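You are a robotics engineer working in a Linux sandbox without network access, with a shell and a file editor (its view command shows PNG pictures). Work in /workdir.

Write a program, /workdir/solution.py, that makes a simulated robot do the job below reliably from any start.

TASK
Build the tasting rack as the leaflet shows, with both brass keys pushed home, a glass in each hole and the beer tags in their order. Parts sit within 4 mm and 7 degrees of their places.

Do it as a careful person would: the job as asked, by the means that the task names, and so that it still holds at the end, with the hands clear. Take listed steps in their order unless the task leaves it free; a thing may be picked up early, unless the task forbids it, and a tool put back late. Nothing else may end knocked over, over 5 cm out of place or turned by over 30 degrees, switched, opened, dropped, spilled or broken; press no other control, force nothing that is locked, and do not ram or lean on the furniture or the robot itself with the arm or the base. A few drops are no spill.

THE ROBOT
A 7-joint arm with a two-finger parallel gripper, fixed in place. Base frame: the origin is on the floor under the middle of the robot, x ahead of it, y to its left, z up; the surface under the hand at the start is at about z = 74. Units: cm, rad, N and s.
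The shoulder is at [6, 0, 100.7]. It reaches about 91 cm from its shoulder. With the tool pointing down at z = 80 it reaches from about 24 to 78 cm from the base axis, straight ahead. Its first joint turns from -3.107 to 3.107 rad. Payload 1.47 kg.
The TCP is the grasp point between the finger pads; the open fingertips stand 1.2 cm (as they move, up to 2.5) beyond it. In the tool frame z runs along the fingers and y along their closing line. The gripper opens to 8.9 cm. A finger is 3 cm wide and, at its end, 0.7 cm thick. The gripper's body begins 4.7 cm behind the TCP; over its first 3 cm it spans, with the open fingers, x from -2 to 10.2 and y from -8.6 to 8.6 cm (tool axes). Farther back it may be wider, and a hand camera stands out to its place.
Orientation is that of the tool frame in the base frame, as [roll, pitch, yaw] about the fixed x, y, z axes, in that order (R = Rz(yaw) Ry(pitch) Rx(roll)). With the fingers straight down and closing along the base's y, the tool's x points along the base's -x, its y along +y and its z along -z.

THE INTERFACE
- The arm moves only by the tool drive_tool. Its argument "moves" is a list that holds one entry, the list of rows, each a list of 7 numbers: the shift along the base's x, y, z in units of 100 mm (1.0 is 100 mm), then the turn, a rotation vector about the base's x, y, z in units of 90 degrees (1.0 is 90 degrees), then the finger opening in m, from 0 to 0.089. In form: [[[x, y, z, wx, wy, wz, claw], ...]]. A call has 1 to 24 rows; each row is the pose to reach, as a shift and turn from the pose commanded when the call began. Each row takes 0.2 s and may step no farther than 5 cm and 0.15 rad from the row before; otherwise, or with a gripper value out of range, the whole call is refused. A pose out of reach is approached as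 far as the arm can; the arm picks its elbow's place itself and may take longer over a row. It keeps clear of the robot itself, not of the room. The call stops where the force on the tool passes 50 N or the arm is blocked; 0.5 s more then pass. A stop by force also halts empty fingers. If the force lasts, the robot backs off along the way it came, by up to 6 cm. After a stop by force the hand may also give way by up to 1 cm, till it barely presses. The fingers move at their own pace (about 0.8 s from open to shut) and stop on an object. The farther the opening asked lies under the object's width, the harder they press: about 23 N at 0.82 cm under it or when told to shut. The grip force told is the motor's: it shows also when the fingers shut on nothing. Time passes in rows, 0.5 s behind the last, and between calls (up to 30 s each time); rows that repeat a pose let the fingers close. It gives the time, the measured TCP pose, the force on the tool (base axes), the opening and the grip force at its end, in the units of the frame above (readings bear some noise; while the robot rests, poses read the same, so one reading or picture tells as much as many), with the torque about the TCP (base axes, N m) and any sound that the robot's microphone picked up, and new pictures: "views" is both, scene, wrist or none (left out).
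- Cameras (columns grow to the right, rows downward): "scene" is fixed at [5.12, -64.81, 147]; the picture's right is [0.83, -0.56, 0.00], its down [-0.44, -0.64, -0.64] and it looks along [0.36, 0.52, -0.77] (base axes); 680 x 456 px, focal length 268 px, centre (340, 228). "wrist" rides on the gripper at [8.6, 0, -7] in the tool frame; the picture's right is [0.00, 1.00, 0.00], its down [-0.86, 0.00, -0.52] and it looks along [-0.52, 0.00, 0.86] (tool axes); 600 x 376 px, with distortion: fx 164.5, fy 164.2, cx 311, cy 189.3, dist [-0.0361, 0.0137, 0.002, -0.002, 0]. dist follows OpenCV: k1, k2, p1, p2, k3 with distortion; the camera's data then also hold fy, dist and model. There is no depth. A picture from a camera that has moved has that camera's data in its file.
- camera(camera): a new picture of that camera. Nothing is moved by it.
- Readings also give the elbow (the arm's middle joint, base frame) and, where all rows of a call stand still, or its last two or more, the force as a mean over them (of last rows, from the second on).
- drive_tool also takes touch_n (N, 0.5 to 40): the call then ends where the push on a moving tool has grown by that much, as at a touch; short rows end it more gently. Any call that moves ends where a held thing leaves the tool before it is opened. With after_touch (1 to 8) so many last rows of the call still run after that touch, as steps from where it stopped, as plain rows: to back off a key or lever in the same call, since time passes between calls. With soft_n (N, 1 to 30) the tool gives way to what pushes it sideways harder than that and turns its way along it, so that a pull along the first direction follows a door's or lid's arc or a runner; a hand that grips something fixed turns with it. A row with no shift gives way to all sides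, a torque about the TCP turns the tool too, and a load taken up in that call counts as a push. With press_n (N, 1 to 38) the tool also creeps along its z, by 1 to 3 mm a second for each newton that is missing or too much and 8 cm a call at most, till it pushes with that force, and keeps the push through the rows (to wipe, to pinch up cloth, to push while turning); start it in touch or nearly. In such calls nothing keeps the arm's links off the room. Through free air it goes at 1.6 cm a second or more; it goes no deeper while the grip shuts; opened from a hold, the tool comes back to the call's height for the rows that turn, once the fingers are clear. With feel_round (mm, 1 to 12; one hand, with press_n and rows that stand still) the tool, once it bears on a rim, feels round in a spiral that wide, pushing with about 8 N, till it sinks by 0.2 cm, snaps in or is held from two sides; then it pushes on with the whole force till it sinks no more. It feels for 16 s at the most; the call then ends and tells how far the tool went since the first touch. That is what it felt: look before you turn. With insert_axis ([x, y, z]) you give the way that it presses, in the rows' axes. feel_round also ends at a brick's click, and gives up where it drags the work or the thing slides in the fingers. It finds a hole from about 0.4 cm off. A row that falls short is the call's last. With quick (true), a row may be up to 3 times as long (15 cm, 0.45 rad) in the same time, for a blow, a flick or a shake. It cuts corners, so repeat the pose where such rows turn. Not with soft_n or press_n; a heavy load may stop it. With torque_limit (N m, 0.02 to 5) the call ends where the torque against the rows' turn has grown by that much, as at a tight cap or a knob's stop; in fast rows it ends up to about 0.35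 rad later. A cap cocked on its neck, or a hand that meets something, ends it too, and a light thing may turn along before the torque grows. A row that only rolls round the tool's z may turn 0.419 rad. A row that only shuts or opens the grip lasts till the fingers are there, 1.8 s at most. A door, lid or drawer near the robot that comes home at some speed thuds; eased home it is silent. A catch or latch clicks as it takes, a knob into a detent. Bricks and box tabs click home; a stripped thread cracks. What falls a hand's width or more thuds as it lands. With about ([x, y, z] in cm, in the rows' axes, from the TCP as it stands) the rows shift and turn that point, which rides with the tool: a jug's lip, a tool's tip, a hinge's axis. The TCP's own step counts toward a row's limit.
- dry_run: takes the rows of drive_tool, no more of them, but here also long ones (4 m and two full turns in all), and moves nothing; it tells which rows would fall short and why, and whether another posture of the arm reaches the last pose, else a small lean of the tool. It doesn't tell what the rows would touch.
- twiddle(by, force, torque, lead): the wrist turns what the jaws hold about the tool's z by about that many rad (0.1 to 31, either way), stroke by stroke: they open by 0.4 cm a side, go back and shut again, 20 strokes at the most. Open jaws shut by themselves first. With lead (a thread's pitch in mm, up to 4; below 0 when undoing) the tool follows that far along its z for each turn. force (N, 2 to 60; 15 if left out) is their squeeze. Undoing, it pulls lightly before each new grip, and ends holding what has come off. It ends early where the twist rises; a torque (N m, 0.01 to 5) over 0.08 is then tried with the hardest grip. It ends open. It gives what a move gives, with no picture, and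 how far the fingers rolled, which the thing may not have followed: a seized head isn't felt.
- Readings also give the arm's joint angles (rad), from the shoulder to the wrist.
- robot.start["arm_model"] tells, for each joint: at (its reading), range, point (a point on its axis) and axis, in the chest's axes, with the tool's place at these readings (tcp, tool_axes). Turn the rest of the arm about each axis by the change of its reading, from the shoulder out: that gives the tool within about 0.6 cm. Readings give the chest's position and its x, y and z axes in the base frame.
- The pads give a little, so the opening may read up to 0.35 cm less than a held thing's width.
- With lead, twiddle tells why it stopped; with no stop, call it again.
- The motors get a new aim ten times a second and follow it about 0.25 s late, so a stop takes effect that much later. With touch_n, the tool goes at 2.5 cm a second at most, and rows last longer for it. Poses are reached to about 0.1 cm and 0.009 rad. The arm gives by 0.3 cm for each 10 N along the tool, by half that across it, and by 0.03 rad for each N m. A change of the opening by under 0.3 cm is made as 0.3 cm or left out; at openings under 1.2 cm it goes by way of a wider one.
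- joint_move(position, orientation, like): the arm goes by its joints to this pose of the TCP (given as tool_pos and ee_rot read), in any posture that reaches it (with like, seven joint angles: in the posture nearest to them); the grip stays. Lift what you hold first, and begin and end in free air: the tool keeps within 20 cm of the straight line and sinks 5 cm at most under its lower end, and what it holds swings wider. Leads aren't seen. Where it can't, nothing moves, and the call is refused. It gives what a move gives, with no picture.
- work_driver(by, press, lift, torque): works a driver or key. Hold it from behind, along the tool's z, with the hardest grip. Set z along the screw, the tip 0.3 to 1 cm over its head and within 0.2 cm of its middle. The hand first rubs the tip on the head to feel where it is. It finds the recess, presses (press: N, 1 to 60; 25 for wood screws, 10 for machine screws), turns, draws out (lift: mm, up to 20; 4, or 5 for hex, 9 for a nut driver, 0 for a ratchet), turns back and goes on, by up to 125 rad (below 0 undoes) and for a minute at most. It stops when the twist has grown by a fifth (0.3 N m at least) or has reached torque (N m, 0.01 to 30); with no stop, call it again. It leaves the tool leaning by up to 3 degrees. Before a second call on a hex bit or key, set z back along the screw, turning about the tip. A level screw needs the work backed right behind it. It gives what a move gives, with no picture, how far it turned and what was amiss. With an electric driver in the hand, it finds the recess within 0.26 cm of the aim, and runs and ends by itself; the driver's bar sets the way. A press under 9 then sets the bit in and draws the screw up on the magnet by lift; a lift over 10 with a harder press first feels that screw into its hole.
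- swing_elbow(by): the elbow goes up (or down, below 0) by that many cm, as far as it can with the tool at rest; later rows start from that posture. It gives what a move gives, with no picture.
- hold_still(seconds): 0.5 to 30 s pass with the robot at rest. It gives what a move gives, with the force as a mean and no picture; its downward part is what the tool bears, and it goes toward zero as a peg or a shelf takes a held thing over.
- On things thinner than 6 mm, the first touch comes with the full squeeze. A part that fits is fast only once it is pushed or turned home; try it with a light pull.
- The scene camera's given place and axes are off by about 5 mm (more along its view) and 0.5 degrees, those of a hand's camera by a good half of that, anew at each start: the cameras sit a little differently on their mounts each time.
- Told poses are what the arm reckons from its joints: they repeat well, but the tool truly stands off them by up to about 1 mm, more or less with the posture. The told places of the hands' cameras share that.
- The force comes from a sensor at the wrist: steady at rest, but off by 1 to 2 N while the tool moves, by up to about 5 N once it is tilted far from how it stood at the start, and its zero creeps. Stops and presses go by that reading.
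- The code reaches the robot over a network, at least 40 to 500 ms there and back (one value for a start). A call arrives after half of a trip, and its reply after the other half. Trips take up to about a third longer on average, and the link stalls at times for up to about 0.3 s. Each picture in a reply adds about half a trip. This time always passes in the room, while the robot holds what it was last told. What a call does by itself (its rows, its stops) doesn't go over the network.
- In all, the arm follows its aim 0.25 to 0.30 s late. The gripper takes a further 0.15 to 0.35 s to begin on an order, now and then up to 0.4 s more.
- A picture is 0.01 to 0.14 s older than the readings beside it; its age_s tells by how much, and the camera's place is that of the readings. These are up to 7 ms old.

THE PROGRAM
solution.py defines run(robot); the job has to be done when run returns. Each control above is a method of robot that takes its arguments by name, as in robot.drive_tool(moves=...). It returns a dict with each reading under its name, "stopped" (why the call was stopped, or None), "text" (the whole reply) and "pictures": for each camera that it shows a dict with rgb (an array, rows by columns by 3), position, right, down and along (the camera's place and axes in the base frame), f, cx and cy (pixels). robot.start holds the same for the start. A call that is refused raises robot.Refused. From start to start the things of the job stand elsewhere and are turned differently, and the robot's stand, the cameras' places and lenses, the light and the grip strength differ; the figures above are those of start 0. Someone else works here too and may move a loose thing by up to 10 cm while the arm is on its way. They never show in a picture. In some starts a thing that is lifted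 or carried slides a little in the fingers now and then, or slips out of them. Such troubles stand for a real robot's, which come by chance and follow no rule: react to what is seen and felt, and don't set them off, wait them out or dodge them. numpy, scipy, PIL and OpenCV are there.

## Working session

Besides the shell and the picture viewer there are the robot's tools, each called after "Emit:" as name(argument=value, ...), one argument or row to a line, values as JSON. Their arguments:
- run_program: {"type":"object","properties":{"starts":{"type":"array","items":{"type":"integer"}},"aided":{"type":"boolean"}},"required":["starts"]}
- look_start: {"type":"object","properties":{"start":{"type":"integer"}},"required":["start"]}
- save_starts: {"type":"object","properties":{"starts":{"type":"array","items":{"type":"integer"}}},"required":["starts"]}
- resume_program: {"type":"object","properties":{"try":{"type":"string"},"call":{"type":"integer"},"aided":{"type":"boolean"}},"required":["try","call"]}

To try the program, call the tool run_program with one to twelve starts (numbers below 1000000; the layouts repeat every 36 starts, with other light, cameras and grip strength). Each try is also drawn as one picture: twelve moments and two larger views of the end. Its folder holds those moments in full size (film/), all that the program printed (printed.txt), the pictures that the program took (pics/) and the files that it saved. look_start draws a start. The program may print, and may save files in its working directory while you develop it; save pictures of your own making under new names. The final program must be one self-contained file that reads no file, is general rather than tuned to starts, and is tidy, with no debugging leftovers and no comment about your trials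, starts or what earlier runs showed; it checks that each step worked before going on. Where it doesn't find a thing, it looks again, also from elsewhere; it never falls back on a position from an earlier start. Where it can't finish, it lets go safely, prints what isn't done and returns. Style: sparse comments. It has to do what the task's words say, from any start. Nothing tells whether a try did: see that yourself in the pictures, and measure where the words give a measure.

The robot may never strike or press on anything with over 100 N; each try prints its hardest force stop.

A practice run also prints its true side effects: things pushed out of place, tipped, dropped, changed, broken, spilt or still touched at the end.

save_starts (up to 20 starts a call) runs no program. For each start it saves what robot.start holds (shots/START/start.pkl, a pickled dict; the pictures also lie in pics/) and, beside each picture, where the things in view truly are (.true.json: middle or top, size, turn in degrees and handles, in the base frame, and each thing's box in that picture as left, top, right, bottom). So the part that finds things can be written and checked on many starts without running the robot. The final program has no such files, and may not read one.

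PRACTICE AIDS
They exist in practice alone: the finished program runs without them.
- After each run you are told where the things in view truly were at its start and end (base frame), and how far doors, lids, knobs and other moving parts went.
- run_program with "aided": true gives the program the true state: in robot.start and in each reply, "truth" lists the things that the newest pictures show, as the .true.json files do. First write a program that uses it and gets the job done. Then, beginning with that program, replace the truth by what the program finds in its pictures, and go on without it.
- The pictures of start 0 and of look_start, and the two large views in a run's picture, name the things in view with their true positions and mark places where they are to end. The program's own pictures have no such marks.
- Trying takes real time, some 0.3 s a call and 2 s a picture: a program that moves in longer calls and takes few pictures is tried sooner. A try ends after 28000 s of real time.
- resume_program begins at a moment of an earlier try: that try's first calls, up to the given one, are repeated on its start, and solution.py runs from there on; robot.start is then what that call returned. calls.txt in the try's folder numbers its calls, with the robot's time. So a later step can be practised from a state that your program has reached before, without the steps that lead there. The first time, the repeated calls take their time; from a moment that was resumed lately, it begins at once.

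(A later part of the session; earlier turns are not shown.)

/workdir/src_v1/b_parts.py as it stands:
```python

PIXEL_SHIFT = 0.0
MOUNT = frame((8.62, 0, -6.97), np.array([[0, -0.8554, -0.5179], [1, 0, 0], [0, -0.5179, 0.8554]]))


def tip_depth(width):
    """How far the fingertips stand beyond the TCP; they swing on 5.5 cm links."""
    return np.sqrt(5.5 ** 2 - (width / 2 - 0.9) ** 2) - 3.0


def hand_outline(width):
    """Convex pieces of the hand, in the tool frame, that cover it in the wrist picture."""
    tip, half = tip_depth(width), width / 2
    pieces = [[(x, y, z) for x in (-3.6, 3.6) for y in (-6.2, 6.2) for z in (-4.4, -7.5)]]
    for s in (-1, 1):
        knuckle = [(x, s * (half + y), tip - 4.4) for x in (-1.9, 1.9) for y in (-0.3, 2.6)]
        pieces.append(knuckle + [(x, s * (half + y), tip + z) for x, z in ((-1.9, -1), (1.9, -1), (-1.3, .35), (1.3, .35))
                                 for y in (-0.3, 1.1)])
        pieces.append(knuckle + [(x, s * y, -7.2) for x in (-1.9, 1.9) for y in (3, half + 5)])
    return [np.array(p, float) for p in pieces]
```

View /workdir/v/a.png

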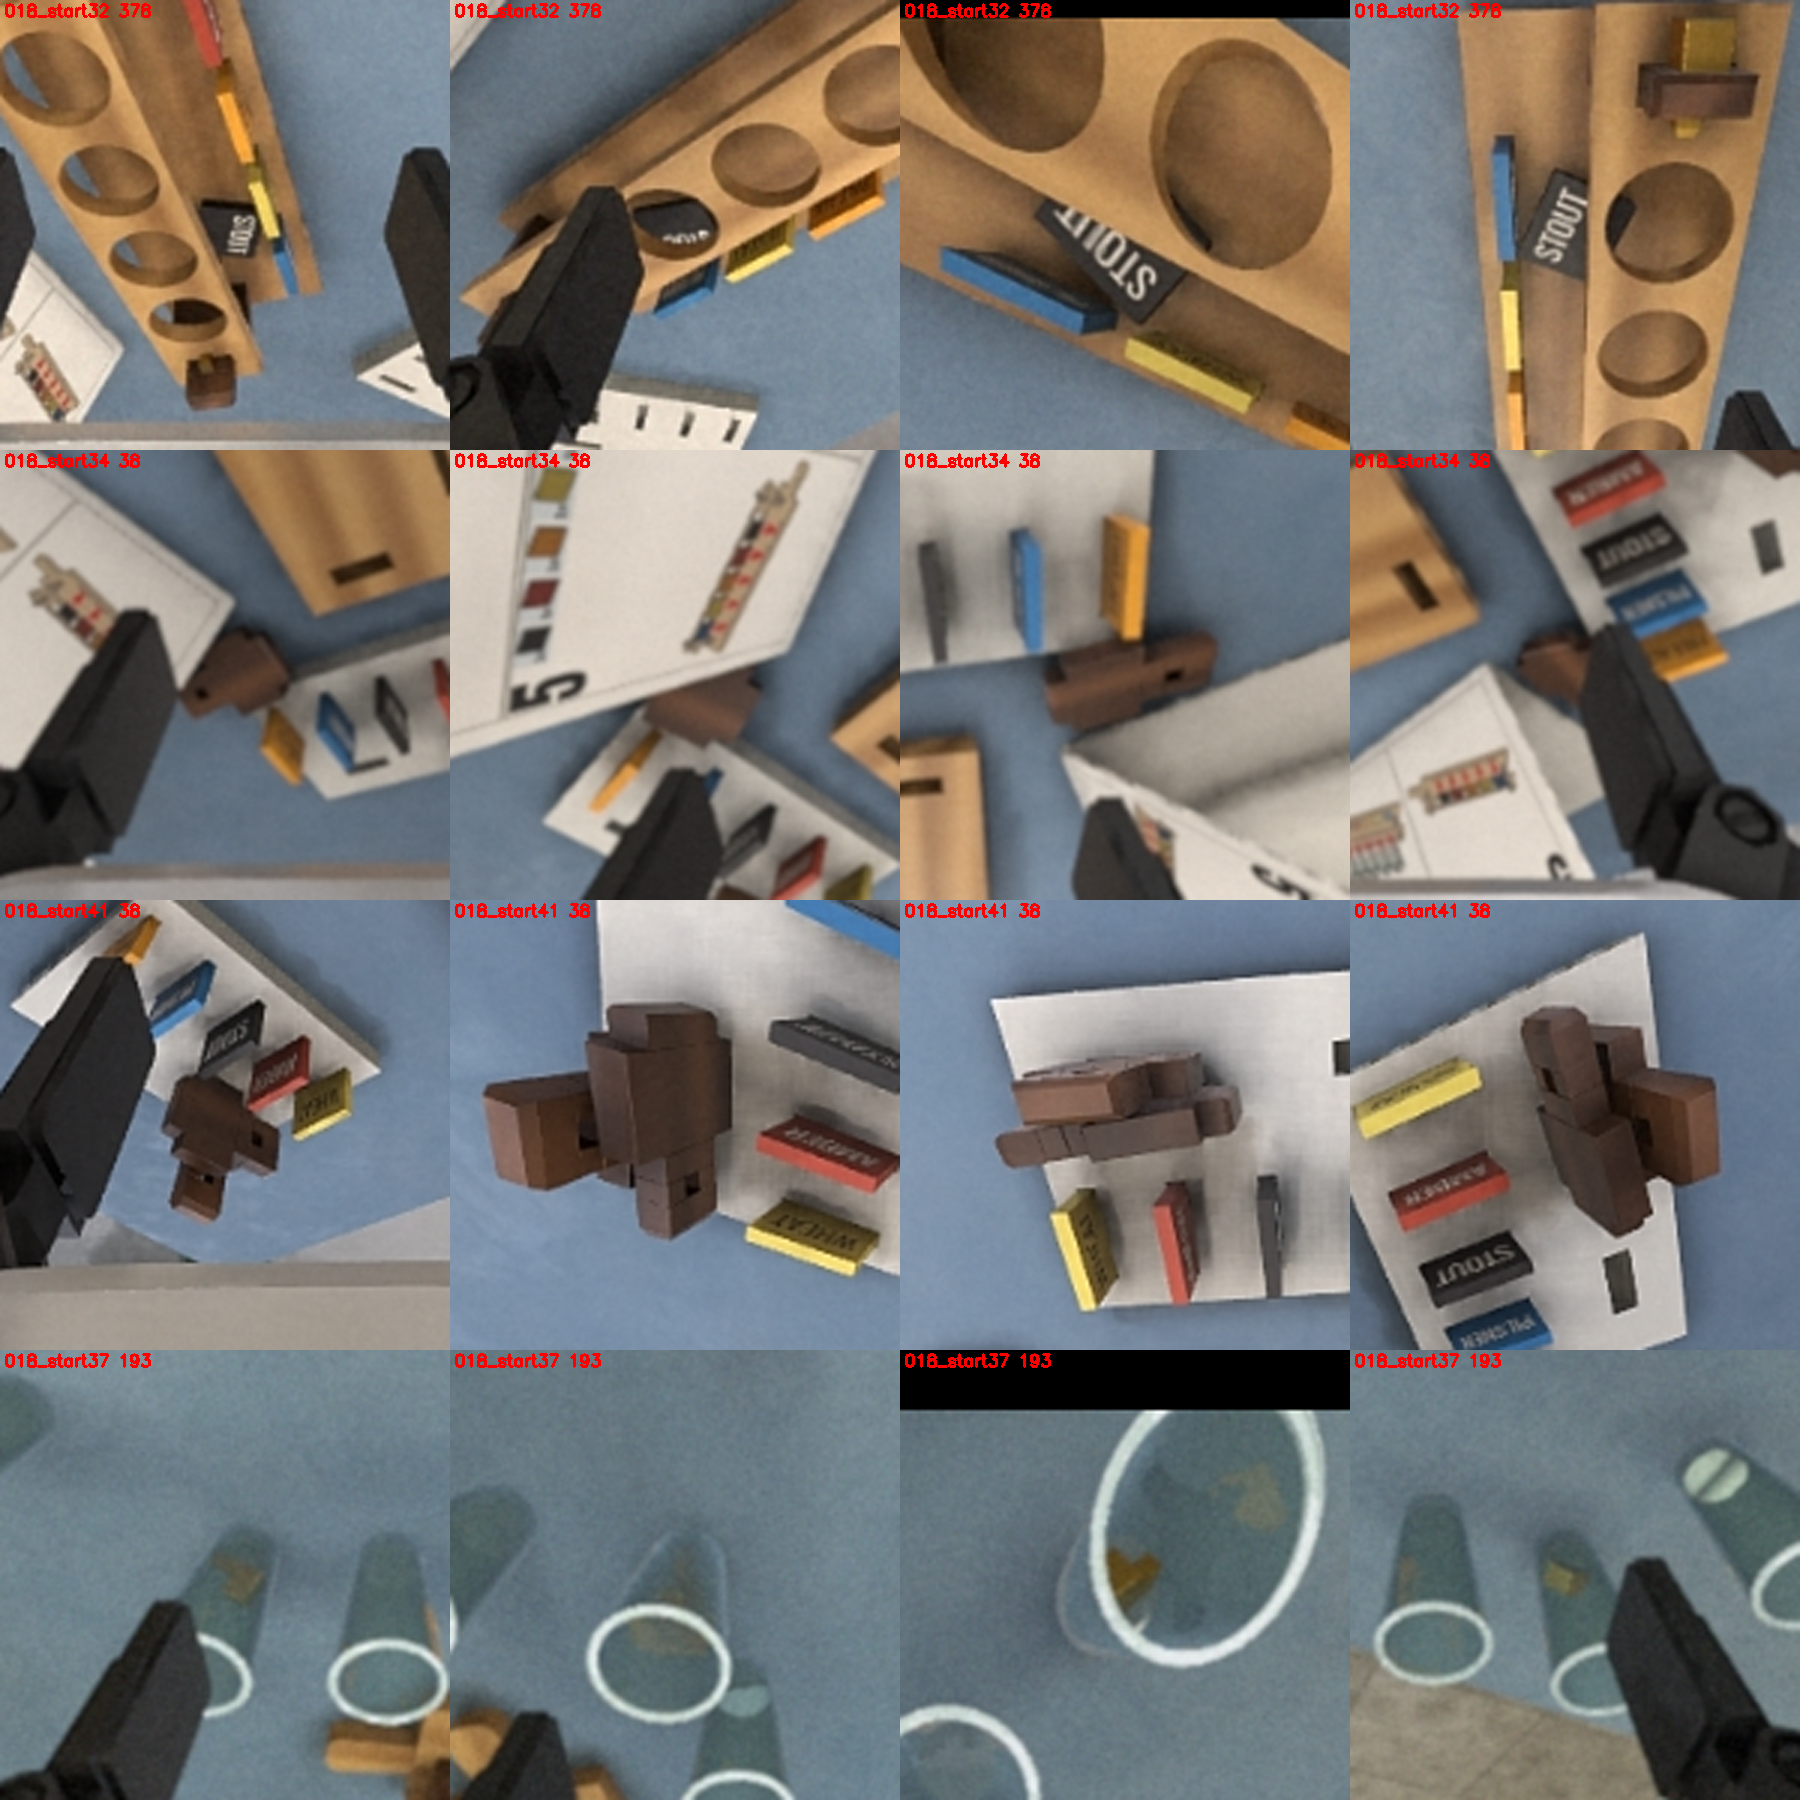

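```bash
cd /workdir; cat build.sh; wc -l src/*; cat src/a_base.py src/b_parts.py
```

```text
#!/bin/bash
cd /workdir
SRC="src/a_base.py src/b_parts.py src/c_fit.py src/c2_shapes.py src/d_kin.py src/e_arm.py src/f_find.py src/f2_hull.py src/g_plan.py src/h_table.py src/i_grips.py src/j_hand.py src/k_build.py"
if [ "$1" = final ]; then cat $SRC | grep -v -E '^\s*log\(' > solution.py
else cat $SRC devlog.py $1 > solution.py; fi
python3 -c "import solution" && wc -l solution.py
   65 src/a_base.py
   19 src/b_parts.py
   59 src/c2_shapes.py
  216 src/c_fit.py
   62 src/d_kin.py
  100 src/e_arm.py
  107 src/f2_hull.py
  268 src/f_find.py
   96 src/g_plan.py
  182 src/h_table.py
   70 src/i_grips.py
  285 src/j_hand.py
  327 src/k_build.py
 1856 total
"""Builds the tasting rack: legs, deck, brass keys, beer tags, glasses. Units: cm, rad, N."""
import collections
import functools
import itertools

import cv2
import numpy as np
from scipy import ndimage
from scipy.optimize import linear_sum_assignment
from scipy.spatial import cKDTree
from scipy.spatial.transform import Rotation

X, Y, Z = np.eye(3)


def turn(vec):
    return cv2.Rodrigues(np.asarray(vec, float))[0]


def turn_of(R):
    return Rotation.from_matrix(R[:3, :3]).as_rotvec()


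def frame(pos=(0, 0, 0), R=None):
    T = np.eye(4)
    T[:3, 3] = pos
    if R is not None:
        T[:3, :3] = R
    return T


def flat(x, y, z, yaw):
    return frame((x, y, z), turn(Z * yaw))


def nudge(v):
    return frame(v[:3], turn(v[3:6]))


def inv(T):
    return frame(-T[:3, :3].T @ T[:3, 3], T[:3, :3].T)


def apply(T, P):
    return np.asarray(P, float) @ T[:3, :3].T + T[:3, 3]


def shifted(T, d):
    return frame(T[:3, 3] + d, T[:3, :3])


def yaw_of(T):
    return np.arctan2(T[1, 0], T[0, 0])


def wrap(a, period=2 * np.pi):
    return (a + period / 2) % period - period / 2


def norm(v):
    return np.sqrt(np.square(v).sum(-1))


def unit(v):
    return v / (norm(v)[..., None] + 1e-12)

MOUNT = frame((8.62, 0, -6.97), np.array([[0, -0.8554, -0.5179], [1, 0, 0], [0, -0.5179, 0.8554]]))


def tip_depth(width):
    """How far the fingertips stand beyond the TCP; they swing on 5.5 cm links."""
    return np.sqrt(5.5 ** 2 - (width / 2 - 0.9) ** 2) - 3.0


def hand_outline(width):
    """Convex pieces of the hand, in the tool frame, that cover it in the wrist picture."""
    tip, half = tip_depth(width), width / 2
    pieces = [[(x, y, z) for x in (-3.6, 3.6) for y in (-6.2, 6.2) for z in (-4.4, -7.5)]]
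    for s in (-1, 1):
        knuckle = [(x, s * (half + y), tip - 4.4) for x in (-1.9, 1.9) for y in (-0.3, 2.6)]
        pieces.append(knuckle + [(x, s * (half + y), tip + z) for x, z in ((-1.9, -1), (1.9, -1), (-1.3, .35), (1.3, .35))
                                 for y in (-0.3, 1.1)])
        pieces.append(knuckle + [(x, s * y, -7.2) for x in (-1.9, 1.9) for y in (3, half + 5)])
    return [np.array(p, float) for p in pieces]
```

```bash
cd /workdir; cat src/h_table.py src/i_grips.py
```

```text
TAG_TINTS = {"pilsner": (-0.48, 0.07), "wheat": (0.88, 0.21), "pale ale": (1.28, 0.19), "amber": (1.06, -0.25),
             "stout": (0.33, -0.02)}
WIDELY, NEARLY = (1, 1, 1e-3, 1e-4, 1e-4, 0.08), (0.3, 0.3, 0.03, 1e-4, 1e-4, 0.02)
HALF_TURN = flat(0, 0, 0, np.pi)


class Table:
    """What is where, as far as the pictures have shown."""

    def __init__(self):
        self.paddle, self.deck, self.block = Thing("paddle", PADDLE), Thing("deck", DECK), Thing("block", BLOCK)
        self.leaflet = Thing("leaflet", LEAFLET)
        self.legs, self.keys = [Thing("leg", LEG) for _ in range(2)], [Thing("key", KEY) for _ in range(2)]
        self.tags = [Thing(beer + " tag", TAG) for beer in TAG_TINTS]
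        self.glasses = [Thing("glass", GLASS) for _ in range(5)]
        self.parts = self.legs + [self.deck] + self.keys + self.tags + self.glasses
        self.all = [self.paddle, self.block, self.leaflet] + self.parts
        self.held, self.top, self.known = None, None, False

    def others(self, *things):
        return [t for t in self.all if t.pose is not None and t is not self.held and t not in things]

    def opaque(self, *things):
        return [t for t in self.others(*things) if t.shape is not GLASS]

    def group(self, thing):
        """The thing and all that stands in it."""
        return [thing] + [t for t in self.others() if t.base is thing]

    def fit(self, things, views, spread=WIDELY, reaches=(5, 3, 2, 1.5, 1.5), extra=()):
        """Fits things that move as one; gives the fit and that move. spread is in the base's axes."""
        centre = frame(things[0].pos)

        def move(x):
            return centre @ nudge(x) @ inv(centre)

        sights = [Sight(v, t.shape, lambda x, back=inv(v.pose), pose=t.pose: back @ move(x) @ pose,
                        solids_in(v, self.opaque(t), 0.02) + list(extra)) for v in views for t in things]
        fit = Fit(sights, spread, reaches)
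        log("fit", things[0].name, fit.x, fit.share, fit.matches)
        return fit, move(fit.x)

    def track(self, thing, views, by=None, share=0.6, least=25, **options):
        """Updates a thing's pose, and that of all in it, if the pictures bear it out."""
        fit, move = self.fit(by or [thing], views, **options)
        if fit.share < share or fit.matches < least:
            return False
        self.relocate(thing, move @ thing.pose)
        return True

    def relocate(self, thing, pose):
        if thing.pose is not None:
            for part in self.group(thing)[1:]:
                part.pose = pose @ inv(thing.pose) @ part.pose
        thing.pose = pose

    def choose(self, thing, views, poses):
        """Takes the pose at which the edges of the thing and of all in it match best."""
        found = []
        for pose in poses:
            self.relocate(thing, pose)
            fit, move = self.fit([t for t in self.group(thing) if t.shape is not GLASS], views, reaches=(7, 5, 3, 2, 1.5, 1.5))
            found.append((fit.share * (fit.matches > 40), move @ pose))
            if found[-1][0] > 0.85:
                break
        share, pose = max(found, key=lambda c: c[0], default=(0, None))
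        if pose is not None:
            self.relocate(thing, pose)
        return share > 0.55

    def sort_block(self, views):
        """Tells by the tags' colours which way round the block stands and which tag is which."""
        def tint(pose, point):
            values = [v.at(apply(pose, [point]), v.tint) for v in views]
            return np.median([t[0] for t, seen in values if seen[0]] or [(9, 9, 9)], 0)[:2]

        found = []
        for pose in (self.block.pose, self.block.pose @ HALF_TURN):
            seen = np.array([tint(pose, (3.05, 4.2 * k, 3.0)) for k in range(-2, 3)])
            cost = norm((np.array(list(TAG_TINTS.values()))[:, None] - seen) * (1, 2))
            order = linear_sum_assignment(cost)[1]
            found.append((cost[range(5), order].sum(), pose, order))
        cost, pose, order = min(found, key=lambda c: c[0])
        log("tags", order, [c[0] for c in found])
        if cost < 1.5:
            self.block.pose = pose
            homes = [(-4, -5, 0), (-4, 5, 0)] + [(3.05, 4.2 * (k - 2), -1.1) for k in order]
            for part, home in zip(self.legs + self.tags, homes):
                part.pose, part.base = pose @ frame(home), self.block
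        return cost < 1.5

    def find_block(self, views):
        poses = [pose for _, pose in spot_block(views)]
        if self.tags[0].pose is None:
            return self.choose(self.block, views, poses) and self.sort_block(views)
        return self.choose(self.block, views, [self.block.pose] + [p @ S for p in poses for S in (np.eye(4), HALF_TURN)])

    def find_loose(self, views):
        """Finds the glasses and the keys; tells whether all were found."""
        glasses, keys = self.glasses, self.keys
        rims = spot_glasses(views, Plan(TABLE + GLASS_HEIGHT, 0.2), 8)
        rims = [(score, p) for score, p in rims if Obstacles([self.paddle]).nearest(p[None, :3, 3])[0] > 1]
        brass = spot_keys(views, self.opaque(*keys), Plan(TABLE + 0.9, 0.33), 2)
        log("loose", np.array([c[0] for c in rims]), np.array([c[0] for c in brass]))
        for things, found in ((glasses, rims), (keys, brass)):
            poses = [pose for score, pose in found if score > 0.45]
            for thing, pose in zip(things, poses + [None] * len(things)):
                thing.pose = pose
        return all(t.pose is not None for t in glasses + keys)

    def match(self, thing, views, guesses, hull=None):
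        """The best score and pose that guesses lead to; each guess comes with how far it may tilt."""
        found, reaches = [], (7, 5, 4, 3, 2, 1.5) if thing.shape is DECK else (5, 3, 2, 1.5, 1.5)
        twins = [t.middle for t in self.others(thing) if t.shape is thing.shape]
        for tilt, guess in guesses:
            thing.pose = guess
            fit, move = self.fit([thing], views, (0.3, 0.3, 0.3, tilt + 1e-4, tilt + 1e-4, 0.1), reaches)
            pose, thing.pose = move @ guess, None
            middle = apply(pose, thing.shape.middle)
            votes = hull.rate(pose[None, :3, :3], middle[None])[0] if hull else 0
            taken = any(norm(middle - twin) < 0.25 * thing.shape.size for twin in twins)
            found.append((fit.share * min(1, fit.matches / 40) + votes - 0.3 * tilt - taken, pose))
        return max(found, key=lambda c: c[0])

    def locate(self, thing, views, spot):
        """Finds a lost part near a spot, however it lies; tells whether it did."""
        shape, others, known = thing.shape, self.others(thing), [(0.03, thing.last)]
        least, found = {GLASS: 0.55, DECK: 0.8}.get(shape, 0.7), []
        if shape is GLASS:
            for score, pose in spot_glasses(views, Plan(TABLE + GLASS_HEIGHT, 0.12, spot - 17, spot + 17), 6):
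                if score > 0.45 and Obstacles(others).nearest(apply(pose, [Z * 3])) > 1.8:
                    thing.pose = pose
                    return True
        if shape is DECK:
            found.append((*self.match(thing, views, known + [(0.05, p) for p in spot_fallen_deck(views, spot, yaw_of(thing.last))]), None))
        else:
            for centre in Hull(views, thing, others, spot, 15, 0.5).likeliest(3):
                hull = Hull(views, thing, others, centre, shape.size / 2 + 1.5, shape.size / 40)
                guesses = known + [(0.1 * k, p) for k in (0, 1) for p in hull.poses(centre, k)]
                found.append((*self.match(thing, views, guesses, hull), hull))
                if found[-1][0] > least + 0.15:
                    break
        score, pose, hull = max(found, key=lambda c: c[0])
        log("first", score)
        for shakes in np.random.default_rng(0).normal(size=(3, 14, 6)) * np.repeat([0.3, 1.6 / shape.size], 3):
            if least - 0.25 < score < least + 0.25:
                shakes = np.r_[shakes, np.eye(6)[3:] * np.pi / 2]
                guesses = [(0.1, pose @ frame(shape.middle) @ nudge(shake) @ frame(-shape.middle)) for shake in shakes]
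                score, pose = max((score, pose), self.match(thing, views, guesses, hull), key=lambda c: c[0])
        log("locate", thing.name, score, apply(pose, shape.middle), pose[2, :3])
        if score > least:
            thing.pose = levelled(shape, oriented(shape, pose, views, others))
        return score > least

    def map_top(self, views):
        """Notes the spots that lie well within the table's edges."""
        plan, things = Plan(TABLE, 1.0), Obstacles(self.others())
        top = (plan.mean(views, is_table) > 0.6) | (np.array([things.nearest(row) for row in plan.points]) < 1.5)
        top = cv2.morphologyEx(top.astype(np.uint8), cv2.MORPH_CLOSE, np.ones((7, 7), np.uint8))
        self.top = plan.points[cv2.erode(top, np.ones((9, 9), np.uint8)) > 0]

    def resting_places(self, thing, side, near):
        """For each of the spots with most room for the hand, the poses in which a part can lie there on a side."""
        spots, obstacles, shape = self.top, Obstacles(self.others(thing)), thing.shape
        room = np.minimum(obstacles.nearest(spots + Z), obstacles.nearest(spots + 9 * Z))
        cost = 0.06 * norm(spots - near) - np.minimum(room, 13) + np.maximum(0, np.abs(norm(spots[:, :2]) - 55) - 16)
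        lying, top, chosen = frame((0, 0, 0), side) @ frame(-shape.middle), cKDTree(spots[:, :2]), []
        lying[2, 3] -= apply(lying, shape.skin)[:, 2].min()

        def fits(pose):
            points = apply(pose, shape.skin)
            return obstacles.nearest(points).min() > 1.5 and top.query(points[:, :2])[0].max() < 3

        for spot in spots[np.argsort(cost)][:2500]:
            if len(chosen) < 8 and all(norm(spot - other) > 5 for other in chosen):
                poses = [flat(*spot, yaw) @ lying for yaw in degrees(0, 360, 360 if shape is GLASS and side[2, 2] > 0.99 else 30)]
                poses = list(filter(fits, poses))
                if poses:
                    chosen.append(spot)
                    yield poses


class Hold:
    """Jaws set for a part of some width; slack is how far the measured width may differ."""

    def __init__(self, width, slack=0.35, loose=1.2):
        self.width, self.slack = width, slack
        self.open, self.loose = round(width + 1.65 + slack, 1), round(width + loose, 1)


class TopHold(Hold):
    """A hold on an upright part: where and how deep the pads bite, and how low the tips may go."""

    def __init__(self, width, heading, bite, depth, floor, turns, corner=0.0, cost=0.0, **jaws):
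        super().__init__(width, **jaws)
        self.heading, self.bite, self.depth, self.floor, self.corner, self.cost = heading, bite, depth, floor, corner, cost
        self.turns = [flat(0, 0, 0, 2 * np.pi * k / turns) for k in range(turns)]

    def tool(self, lean):
        """The tool's pose in the part's frame."""
        back = (self.corner * np.clip(lean / 0.5, -1, 1), 0, self.depth - tip_depth(self.width))
        T = downward(self.bite, self.heading, lean) @ frame(back)
        return shifted(T, Z * max(0, self.floor - apply(T, hand_points(self.width))[:, 2].min()))


HOLDS = {LEG: [TopHold(1.2, np.pi / 2, (0, 0, 6.0), 1.6, 4.2, 2), TopHold(3.0, 0, (0, 0, 6.0), 1.4, 4.2, 2, cost=1.0)],
         TAG: [TopHold(0.7, 0, (0, 0, 3.2), 1.3, 1.7, 2), TopHold(4.6, np.pi / 2, (0, 0, 3.7), 0.5, 2.0, 2, cost=1.5, loose=0.7)],
         DECK: [TopHold(6.0, 0, (0, 0, -0.45), 0.5, -0.95, 2)],
         KEY: [TopHold(1.4, heading, (1.05, 0, 1.25), 0.9, 0.35, 1, 0.7) for heading in (0, np.pi)],
         GLASS: [TopHold(5.2, 0, (0, 0, GLASS_HEIGHT), 2.0, 0, 24)]}
KEY_TOP_HOLDS = [TopHold(1.6, heading, (1.05, 0, 1.5), 0.6, 1.0, 1, 0.9, 0.5 + 0.5 * abs(np.sin(2 * heading)), slack=0.6, loose=1.6)
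                 for heading in degrees(0, 360, 22.5)]
LEANS = [0] + [s * a for a in (0.15, 0.3, 0.45, 0.6, 0.72, 0.85) for s in (1, -1)] + [0.95, 1.05]
Grip = collections.namedtuple("Grip", "merit thing hold tool pick_turn put_turn")

# For fallen parts: the boxes whose faces take the pads, each with its closing axis, and the sides that a part rests on.
PADS = {KEY: [(axis, KEY.boxes[0]) for axis in range(3)] + [(0, np.array([(-1.75, -0.4, 0), (1.75, 0.4, 0.8)]))],
        LEG: [(axis, box) for axis in (0, 1) for box in LEG.boxes[:2]],
        TAG: [(axis, TAG.boxes[0]) for axis in range(3)],
        GLASS: [(0, np.array([(-2.4, -0.3, 3), (2.4, 0.3, 9.2)]))],
        DECK: []}
RESTS = {KEY: SIDES[2:5], LEG: SIDES[2:6], TAG: SIDES[2:6], GLASS: [], DECK: []}


def pinches(shape, ups):
    """Holds and tool poses that keep the hand off the table with each of ups pointing up; the firmest come first."""
    body, found = shape.surface(0.3), []
    for axis, (lo, hi) in PADS[shape]:
        across, centre = np.eye(3)[axis], (lo + hi) / 2
        hold = Hold(round((hi - lo)[axis], 1), slack=0.5)
        hand = np.vstack([hand_points(hold.width), hand_points(hold.open)])
        margin = np.interp(hand[:, 2], (-4, -1), (0.6, 0.13))
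        face = np.stack(np.meshgrid(*[[0] if k == axis else np.arange(lo[k] + 0.05, hi[k], 0.1) - centre[k] for k in range(3)]), -1)
        proud = (np.abs((body - centre) @ across) > hold.width / 2 + 0.05) & (shape is not GLASS)
        for angle, side in itertools.product(degrees(0, 360, 5), (across, -across)):
            ahead = turn(across * angle) @ np.eye(3)[axis - 1]
            R, steep = np.c_[np.cross(side, ahead), side, ahead], -np.array(ups) @ ahead
            if steep.min() < 0.48:
                continue
            room = np.array([(hand @ R.T @ up - margin).min() + centre @ up - (body @ up).min() for up in ups])
            local, pad, tip = (body - centre) @ R, face.reshape(-1, 3) @ R, tip_depth(hold.width)
            for aside in np.arange(-4, 4.1, 0.4):
                in_way = local[proud & (np.abs(local[:, 0] - aside) < 1.7), 2]
                depth = min(((room + aside * np.array(ups) @ R[:, 0]) / steep).min(), local[:, 2].min() + 3.8,
                            in_way.min(initial=9) - tip - 0.2, pad[:, 2].max() - tip + 0.3)
                bite = pad[(np.abs(pad[:, 0] - aside) < 1.25) & (np.abs(pad[:, 2] - depth - tip + 1.25) < 1.25)]
                if len(bite) >= 20:
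                    firm = min(len(bite), 150) ** 0.5 / 6 - 0.1 * norm(centre + R @ bite.mean(0) - shape.middle) + steep.min()
                    found.append((firm, hold, frame(centre + R @ (aside, 0, depth), R)))
    return sorted(found, key=lambda c: -c[0])
```

```bash
cd /workdir; cat src/j_hand.py
```

```text
HOVER = 4.5


class Hand:
    """Looks, travels, picks up and sets down."""

    def __init__(self, robot):
        self.arm, self.table = Arm(robot), Table()
        self.planner = Planner(self.arm.joints)
        self.mount, self.tint, self.in_hand, self.grip = np.eye(4), None, None, None
        self.variation = itertools.cycle((0, 0, 0.4, -0.4, -0.4, 0.4))

    def look(self):
        view = self.arm.picture()
        view.pose = view.told @ self.mount
        if self.tint is None:
            self.tint = table_tint([view])
        view.tint = tints(view.rgb) - self.tint
        return view

    def lookout(self, bearing, distance, height, lean, roll=0.0):
        return self.planner.join(np.array([bearing, distance, height, roll, 0, -lean]))

    def head_for(self, goal, opening=None):
        """Follows a free way; tells whether the arm got to the goal."""
        arm, points = self.arm, hand_points(round(max(self.arm.width, opening or 0), 1))
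        if self.table.held:
            points = np.vstack([points, apply(self.in_hand, self.table.held.shape.skin)])
        poses = self.planner.route(arm.aim, goal, Cloud(points), Obstacles(self.table.others()))
        if poses is None:
            raise Trouble("there is no free way for the hand")
        arm.drive(poses + [goal], opening)
        log("travel", len(poses), self.planner.split(goal), arm.angles, arm.stopped and arm.stopped[:60])
        self.check_hold()
        if arm.stopped and "force" in arm.stopped:
            self.table.known = False
            raise Trouble("the arm was stopped on its way")
        return np.dot(gap(arm.tool, goal), (1, 10)) < 0.8

    def travel(self, goal, opening=None):
        """Goes to a pose; where the joints have wound up, they are unwound on the way."""
        arm = self.arm
        if abs(arm.angles[2]) > 0.5 and not self.table.held:
            arm.raise_elbow()
        if not (self.head_for(goal, opening) or self.head_for(goal, opening)) or abs(arm.angles[4]) > 2.1:
            self.unwind()
            if not self.head_for(goal, opening):
                raise Trouble("the arm does not get there")

    def unwind(self):
        """Takes the hand high up, if need be leaning it outward, and there brings the joints into their plain posture."""
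        arm, (bearing, distance, _, roll) = self.arm, self.planner.split(self.arm.tool)[:4]
        self.head_for(self.lookout(bearing, 40, 110, 0, roll))
        if arm.tool[2, 3] < 100:
            arm.move(self.lookout(bearing, np.clip(distance, 45, 55), 110, 0.7, roll), touch_n=15)
        log("unwind", arm.angles, arm.tool[2, 3])
        arm.settle(self.lookout(bearing, 40, 110, 0))
        self.check_hold()

    def look_from(self, T):
        """A list with the view from a pose, or from nearer the robot; empty if there is no room for the hand."""
        planner, things = self.planner, Obstacles(self.table.others())
        for back in (0, 4, 8, 12):
            pose = planner.pulled_in(planner.split(T) + (0, -back, back / 2, 0, 0, 0))
            if planner.reaches(pose) and things.clearance(pose, hand_cloud(MAX_WIDTH), 3) > 2.5:
                self.travel(pose, MAX_WIDTH)
                return [self.look()]
        return []

    def look_round(self, spot):
        """Close views of a spot from several sides, a little different each time."""
        bearing, farther = self.arm.joints.bearing(spot) + next(self.variation), 5 * next(self.variation)
        return [view for roll, out in ((-2.3, 8), (-1.1, 10), (0, -5), (1.1, 10), (2.3, 8))
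                for view in self.look_from(downward((*spot[:2], TABLE + 17), bearing + roll) @ frame(X * (out + farther)))]

    def search(self, thing):
        """Looks for a lost part where it was last, then all round."""
        table, last = self.table, apply(thing.last, thing.shape.middle)
        around = [last + turn(Z * a) @ X * far for far, step in ((20, 60), (36, 40)) for a in degrees(0, 360, step)]
        for spot in [last, last] + [p for p in around if norm((table.top - p)[:, :2]).min() < 6] + [last]:
            views = self.look_round(spot)
            log("dump", "search", table.all.index(thing), spot, log_state(table), [(v.told, v.pose) for v in views], self.tint)
            if len(views) > 1 and table.locate(thing, views, spot):
                if norm((thing.middle - spot)[:2]) > 7:
                    spot = thing.middle
                    thing.lose("is seen from afar")
                    views = self.look_round(spot) + views[-2:]
                    log("dump", "search", table.all.index(thing), spot, log_state(table), [(v.told, v.pose) for v in views], self.tint)
                    if not table.locate(thing, views, spot):
                        continue
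                thing.sure = norm(thing.middle - last) < 0.5
                return
        raise Hopeless(f"the {thing.name} was not found")

    def check_hold(self):
        arm, thing = self.arm, self.table.held
        if thing and (arm.width < 0.5 * self.grip.hold.width or "left the tool" in (arm.stopped or "")):
            thing.pose, self.table.held = arm.tool @ self.in_hand, None
            raise thing.lose("slipped out of the fingers")

    def merit(self, T, opening, obstacles):
        """How good a pose is for gripping or letting go; -inf where it won't do."""
        above = T @ frame(-Z * HOVER)
        if not all(self.planner.reaches(P) for P in (T, above, shifted(T, Z * 2))):
            return -np.inf
        stretch, bend = self.arm.joints.stretch(T), self.arm.joints.bend(T)
        if bend < LEAST_BEND:
            return -np.inf
        room = min(obstacles.clearance(P, hand_cloud(opening), 1.5) for P in (T, above))
        if room < 0.12 or (hand_points(opening) @ T[2, :3]).min() + T[2, 3] < TABLE + 0.05:
            return -np.inf
        return room - 0.1 * abs(self.planner.split(T)[3]) - 0.4 * max(0, stretch - 63, 20 - stretch) - 3 * max(0, 0.25 - bend)

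    def plan_grip(self, thing, goals, holds=None, among=None, least=-np.inf):
        """The best grip that serves both for picking the part and for setting it down at one of the goals."""
        things, best = Obstacles(among or self.table.others(thing)), None
        for lean, hold in itertools.product(LEANS, holds or HOLDS[thing.shape]):
            cost = 3 * abs(lean) + hold.cost
            if least > 3 - cost:
                continue
            G = hold.tool(lean)
            picks = np.array([self.merit(thing.pose @ S @ G, hold.open, things) for S in hold.turns])
            if picks.max() + 1.5 - cost <= least:
                continue
            for goal in goals:
                puts = np.array([self.merit(goal @ S @ G, hold.loose, things) for S in hold.turns])
                merits = picks[:, None] + puts - cost - 0.5 * (len(picks) == 2) * (1 - np.eye(len(picks)))
                i, k = np.unravel_index(merits.argmax(), merits.shape)
                if merits[i, k] > least:
                    least = merits[i, k]
                    best = Grip(least, thing, hold, G, hold.turns[i], inv(goals[0]) @ goal @ hold.turns[k])
        return best

    def plan_pinch(self, thing, side, among):
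        """A grip on a fallen part, and a pose on the given side in which to set it down."""
        things, picks = Obstacles(among or self.table.others(thing)), []
        for firm, hold, G in pinches(thing.shape, [thing.pose[2, :3], side[2]]):
            if len(picks) < 60:
                merit = self.merit(thing.pose @ G, hold.open, things)
                picks += [(firm + 0.6 * min(merit, 0.8), hold, G)] * int(merit > -np.inf)
        if not picks:
            return None
        righting = pinches(thing.shape, [side[2], Z])[:1] if side[2, 2] < 0.9 else []
        for goals in self.table.resting_places(thing, side, thing.middle):
            for score, hold, G in sorted(picks, key=lambda c: -c[0])[:10]:
                merits = [sum(self.merit(goal @ T, h.open, things) for _, h, T in [(score, hold, G)] + righting) for goal in goals]
                if max(merits) > 0:
                    return Grip(score, thing, hold, G, np.eye(4), np.eye(4)), goals[np.argmax(merits)]

    def plan_move(self, thing, among=None):
        """A grip and a free place for standing a part upright, or else for laying it so that this can be done next."""
        if thing.pose[2, 2] > 0.9:
            for goals in self.table.resting_places(thing, SIDES[0], thing.middle):
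                grip = self.plan_grip(thing, goals, HOLDS[thing.shape] + KEY_TOP_HOLDS * (thing.shape is KEY), among)
                if grip:
                    return grip, goals[0] @ grip.put_turn
        sides = [SIDES[0]] + sorted(RESTS[thing.shape], key=lambda side: -side[2] @ thing.pose[2, :3]) * (not thing.upright)
        if thing.shape is GLASS and not thing.upright:
            sides.append(thing.pose[:3, :3])
        return next(filter(None, (self.plan_pinch(thing, side, among) for side in sides)), None)

    def sight(self, thing, view):
        """Finds a part exactly, from just above it."""
        table = self.table
        if thing.shape is GLASS and thing.upright:
            score, pose = rim_near(view, thing.pose)
            log("rim", score, (pose - thing.pose)[:3, 3])
            thing.pose = pose if score > 0.5 else thing.pose
            return score > 0.5
        if thing.base is table.block:
            table.known = table.track(table.block, [view], table.group(table.block), spread=NEARLY)
            return table.known and table.track(thing, [view], least=10, spread=(.07, .07, .01, 1e-4, 1e-4, .01), reaches=(2, 1.5, 1.5))
        if thing.upright:
            return table.track(thing, [view], least=15, spread=(.3, .3, 1e-3, 1e-4, 1e-4, .1))
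        return table.track(thing, [view], least=15, spread=(.1, .1, .02, .005, .005, .02), reaches=(3, 2, 1.5, 1.5))

    def watch_glasses(self, view):
        """Makes sure that the loose glasses in sight still stand where they did."""
        table = self.table
        for glass in table.others():
            if glass.shape is GLASS and glass.base is None and glass.upright and not glass.sure:
                rim = apply(glass.pose, GLASS.P[GLASS.P[:, 2] == GLASS_HEIGHT])
                ahead = rim.mean(0) - view.pose[:3, 3]
                seen = view.at(rim, view.tint)[1] & ~hidden(apply(inv(view.pose), rim), solids_in(view, table.opaque(), 0.3))
                if seen.mean() > 0.9 and norm(ahead) < 40 and unit(ahead)[2] < -0.3 and rim_near(view, glass.pose)[0] < 0.25:
                    raise glass.lose("has been moved")

    def pick(self, grip):
        arm, table, thing, self.grip = self.arm, self.table, grip.thing, grip
        log("pick", thing.name, thing.pos, grip.merit, grip.hold.width, self.planner.split(thing.pose @ grip.pick_turn @ grip.tool))
        thing.pose = thing.pose @ grip.pick_turn
        hover = thing.pose @ grip.tool @ frame(-Z * HOVER)
        if thing.shape is not GLASS and any(t.base is None and norm(t.pos - thing.pos) < 22 for t in table.glasses):
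            self.travel(self.planner.pulled_in(self.planner.split(shifted(hover, Z * 8))), grip.hold.open)
            self.watch_glasses(self.look())
        self.travel(hover, grip.hold.open)
        view = self.look()
        self.watch_glasses(view)
        if not (self.sight(thing, view) or thing.sure):
            raise thing.lose("is no longer where it was")
        T, thing.sure = thing.pose @ grip.tool, False
        arm.move(T @ frame(-Z * (HOVER - 0.5)))
        arm.move(T, step=0.5, touch_n=6)
        if gap(arm.tool, T)[0] < 0.35:
            arm.grip(0)
        log("grip", arm.width, arm.force, gap(arm.tool, T))
        if abs(arm.width - grip.hold.width) > grip.hold.slack:
            arm.grip(grip.hold.open)
            self.back_off()
            raise thing.lose("was not gripped properly")
        self.in_hand, table.held = inv(grip.tool), thing
        arm.drive([shifted(arm.aim, Z * up) for up in (0.5, 1, 1.5, 2, 2.7, 3.5)])
        if Obstacles(table.others()).nearest(apply(arm.tool @ self.in_hand, thing.shape.skin)).min() < 0:
            arm.shift(Z * 3, step=1, touch_n=8)
        log("lift", arm.width, arm.force, arm.stopped)
        self.check_hold()

    def inspect(self, view):
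        """Measures how the part really sits in the fingers; a leg or tag, seen edge on, shows only larger shifts."""
        thing, held = self.table.held, inv(view.pose) @ self.arm.tool
        if thing.shape is not GLASS:
            fit = Fit([Sight(view, thing.shape, lambda x: held @ nudge(x) @ self.in_hand, masked=thing.shape is DECK)],
                      (0.1, 0.05, 0.05, 0.005, 0.01, 0.005), (3, 2, 1.5, 1.5))
            log("inhand", thing.name, fit.x, fit.share, fit.matches)
            if thing.shape in (DECK, KEY) or norm(fit.x[:3]) > 0.14:
                self.in_hand = nudge(fit.x) @ self.in_hand

    def lower(self, T, step=0.25, touch=4):
        """Lowers the held part to a little below a pose or to a touch; gives the height that is left."""
        self.arm.move(shifted(T, -Z * 0.45), step=step, touch_n=touch)
        log("lower", (self.arm.tool - T)[:3, 3], self.arm.force, self.arm.stopped and self.arm.stopped[:30])
        self.check_hold()
        return (self.arm.tool - T)[2, 3]

    def release(self):
        arm, thing = self.arm, self.table.held
        thing.pose, thing.base, self.table.held = arm.tool @ self.in_hand, None, None
        arm.grip(self.grip.hold.loose)
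        return thing

    def back_off(self):
        self.arm.move(self.arm.aim @ frame(-Z * HOVER), step=1.5)

    def set_down(self, pose):
        """Sets the held part on the table, and checks that it stays as it was put."""
        self.travel(shifted(pose @ inv(self.in_hand), Z * 3))
        self.inspect(self.look())
        T = pose @ inv(self.in_hand)
        self.arm.move(shifted(T, Z * 2.8))
        self.lower(T, 0.2, 3)
        thing = self.release()
        self.back_off()
        thing.pose, view = pose, self.look()
        if thing.shape is KEY and thing.upright:
            score, pose = key_at([view], thing.pos, self.table.opaque(thing))
            thing.pose = pose if score > 0.45 else thing.pose
        if not self.sight(thing, view):
            raise thing.lose("did not stay as it was put")

    def put_away(self):
        """Stands the held part on the table, so that it can be gripped afresh."""
        table, things, spot = self.table, Obstacles(self.table.others()), self.arm.tool[:3, 3]
        for side in (SIDES[0], (self.arm.tool @ self.in_hand)[:3, :3]):
            for goals in table.resting_places(table.held, side, spot):
                merits = [self.merit(goal @ inv(self.in_hand), self.grip.hold.loose, things) for goal in goals]
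                if max(merits) > 0:
                    return self.set_down(goals[np.argmax(merits)])
        raise Trouble(f"there is no room to set the {table.held.name} down")

    def relay(self, thing):
        """Sets a part down where there is room for the hand, or else the part that is in the way of that."""
        table, move = self.table, self.plan_move(thing)
        if move is None:
            near = [t for t in table.others(thing, table.deck) if t in table.parts and t.base is not table.paddle]
            near.sort(key=lambda t: norm(t.middle - thing.middle))
            if near and self.plan_move(thing, table.others(thing, *near)):
                freeing = [t for t in near[:4] if self.plan_move(thing, table.others(thing, t))]
                move = next(filter(None, map(self.plan_move, freeing + near[:4])), None)
        if move is None:
            raise thing.lose("cannot be reached")
        self.pick(move[0])
        self.set_down(move[1])
        return move[0].thing
```

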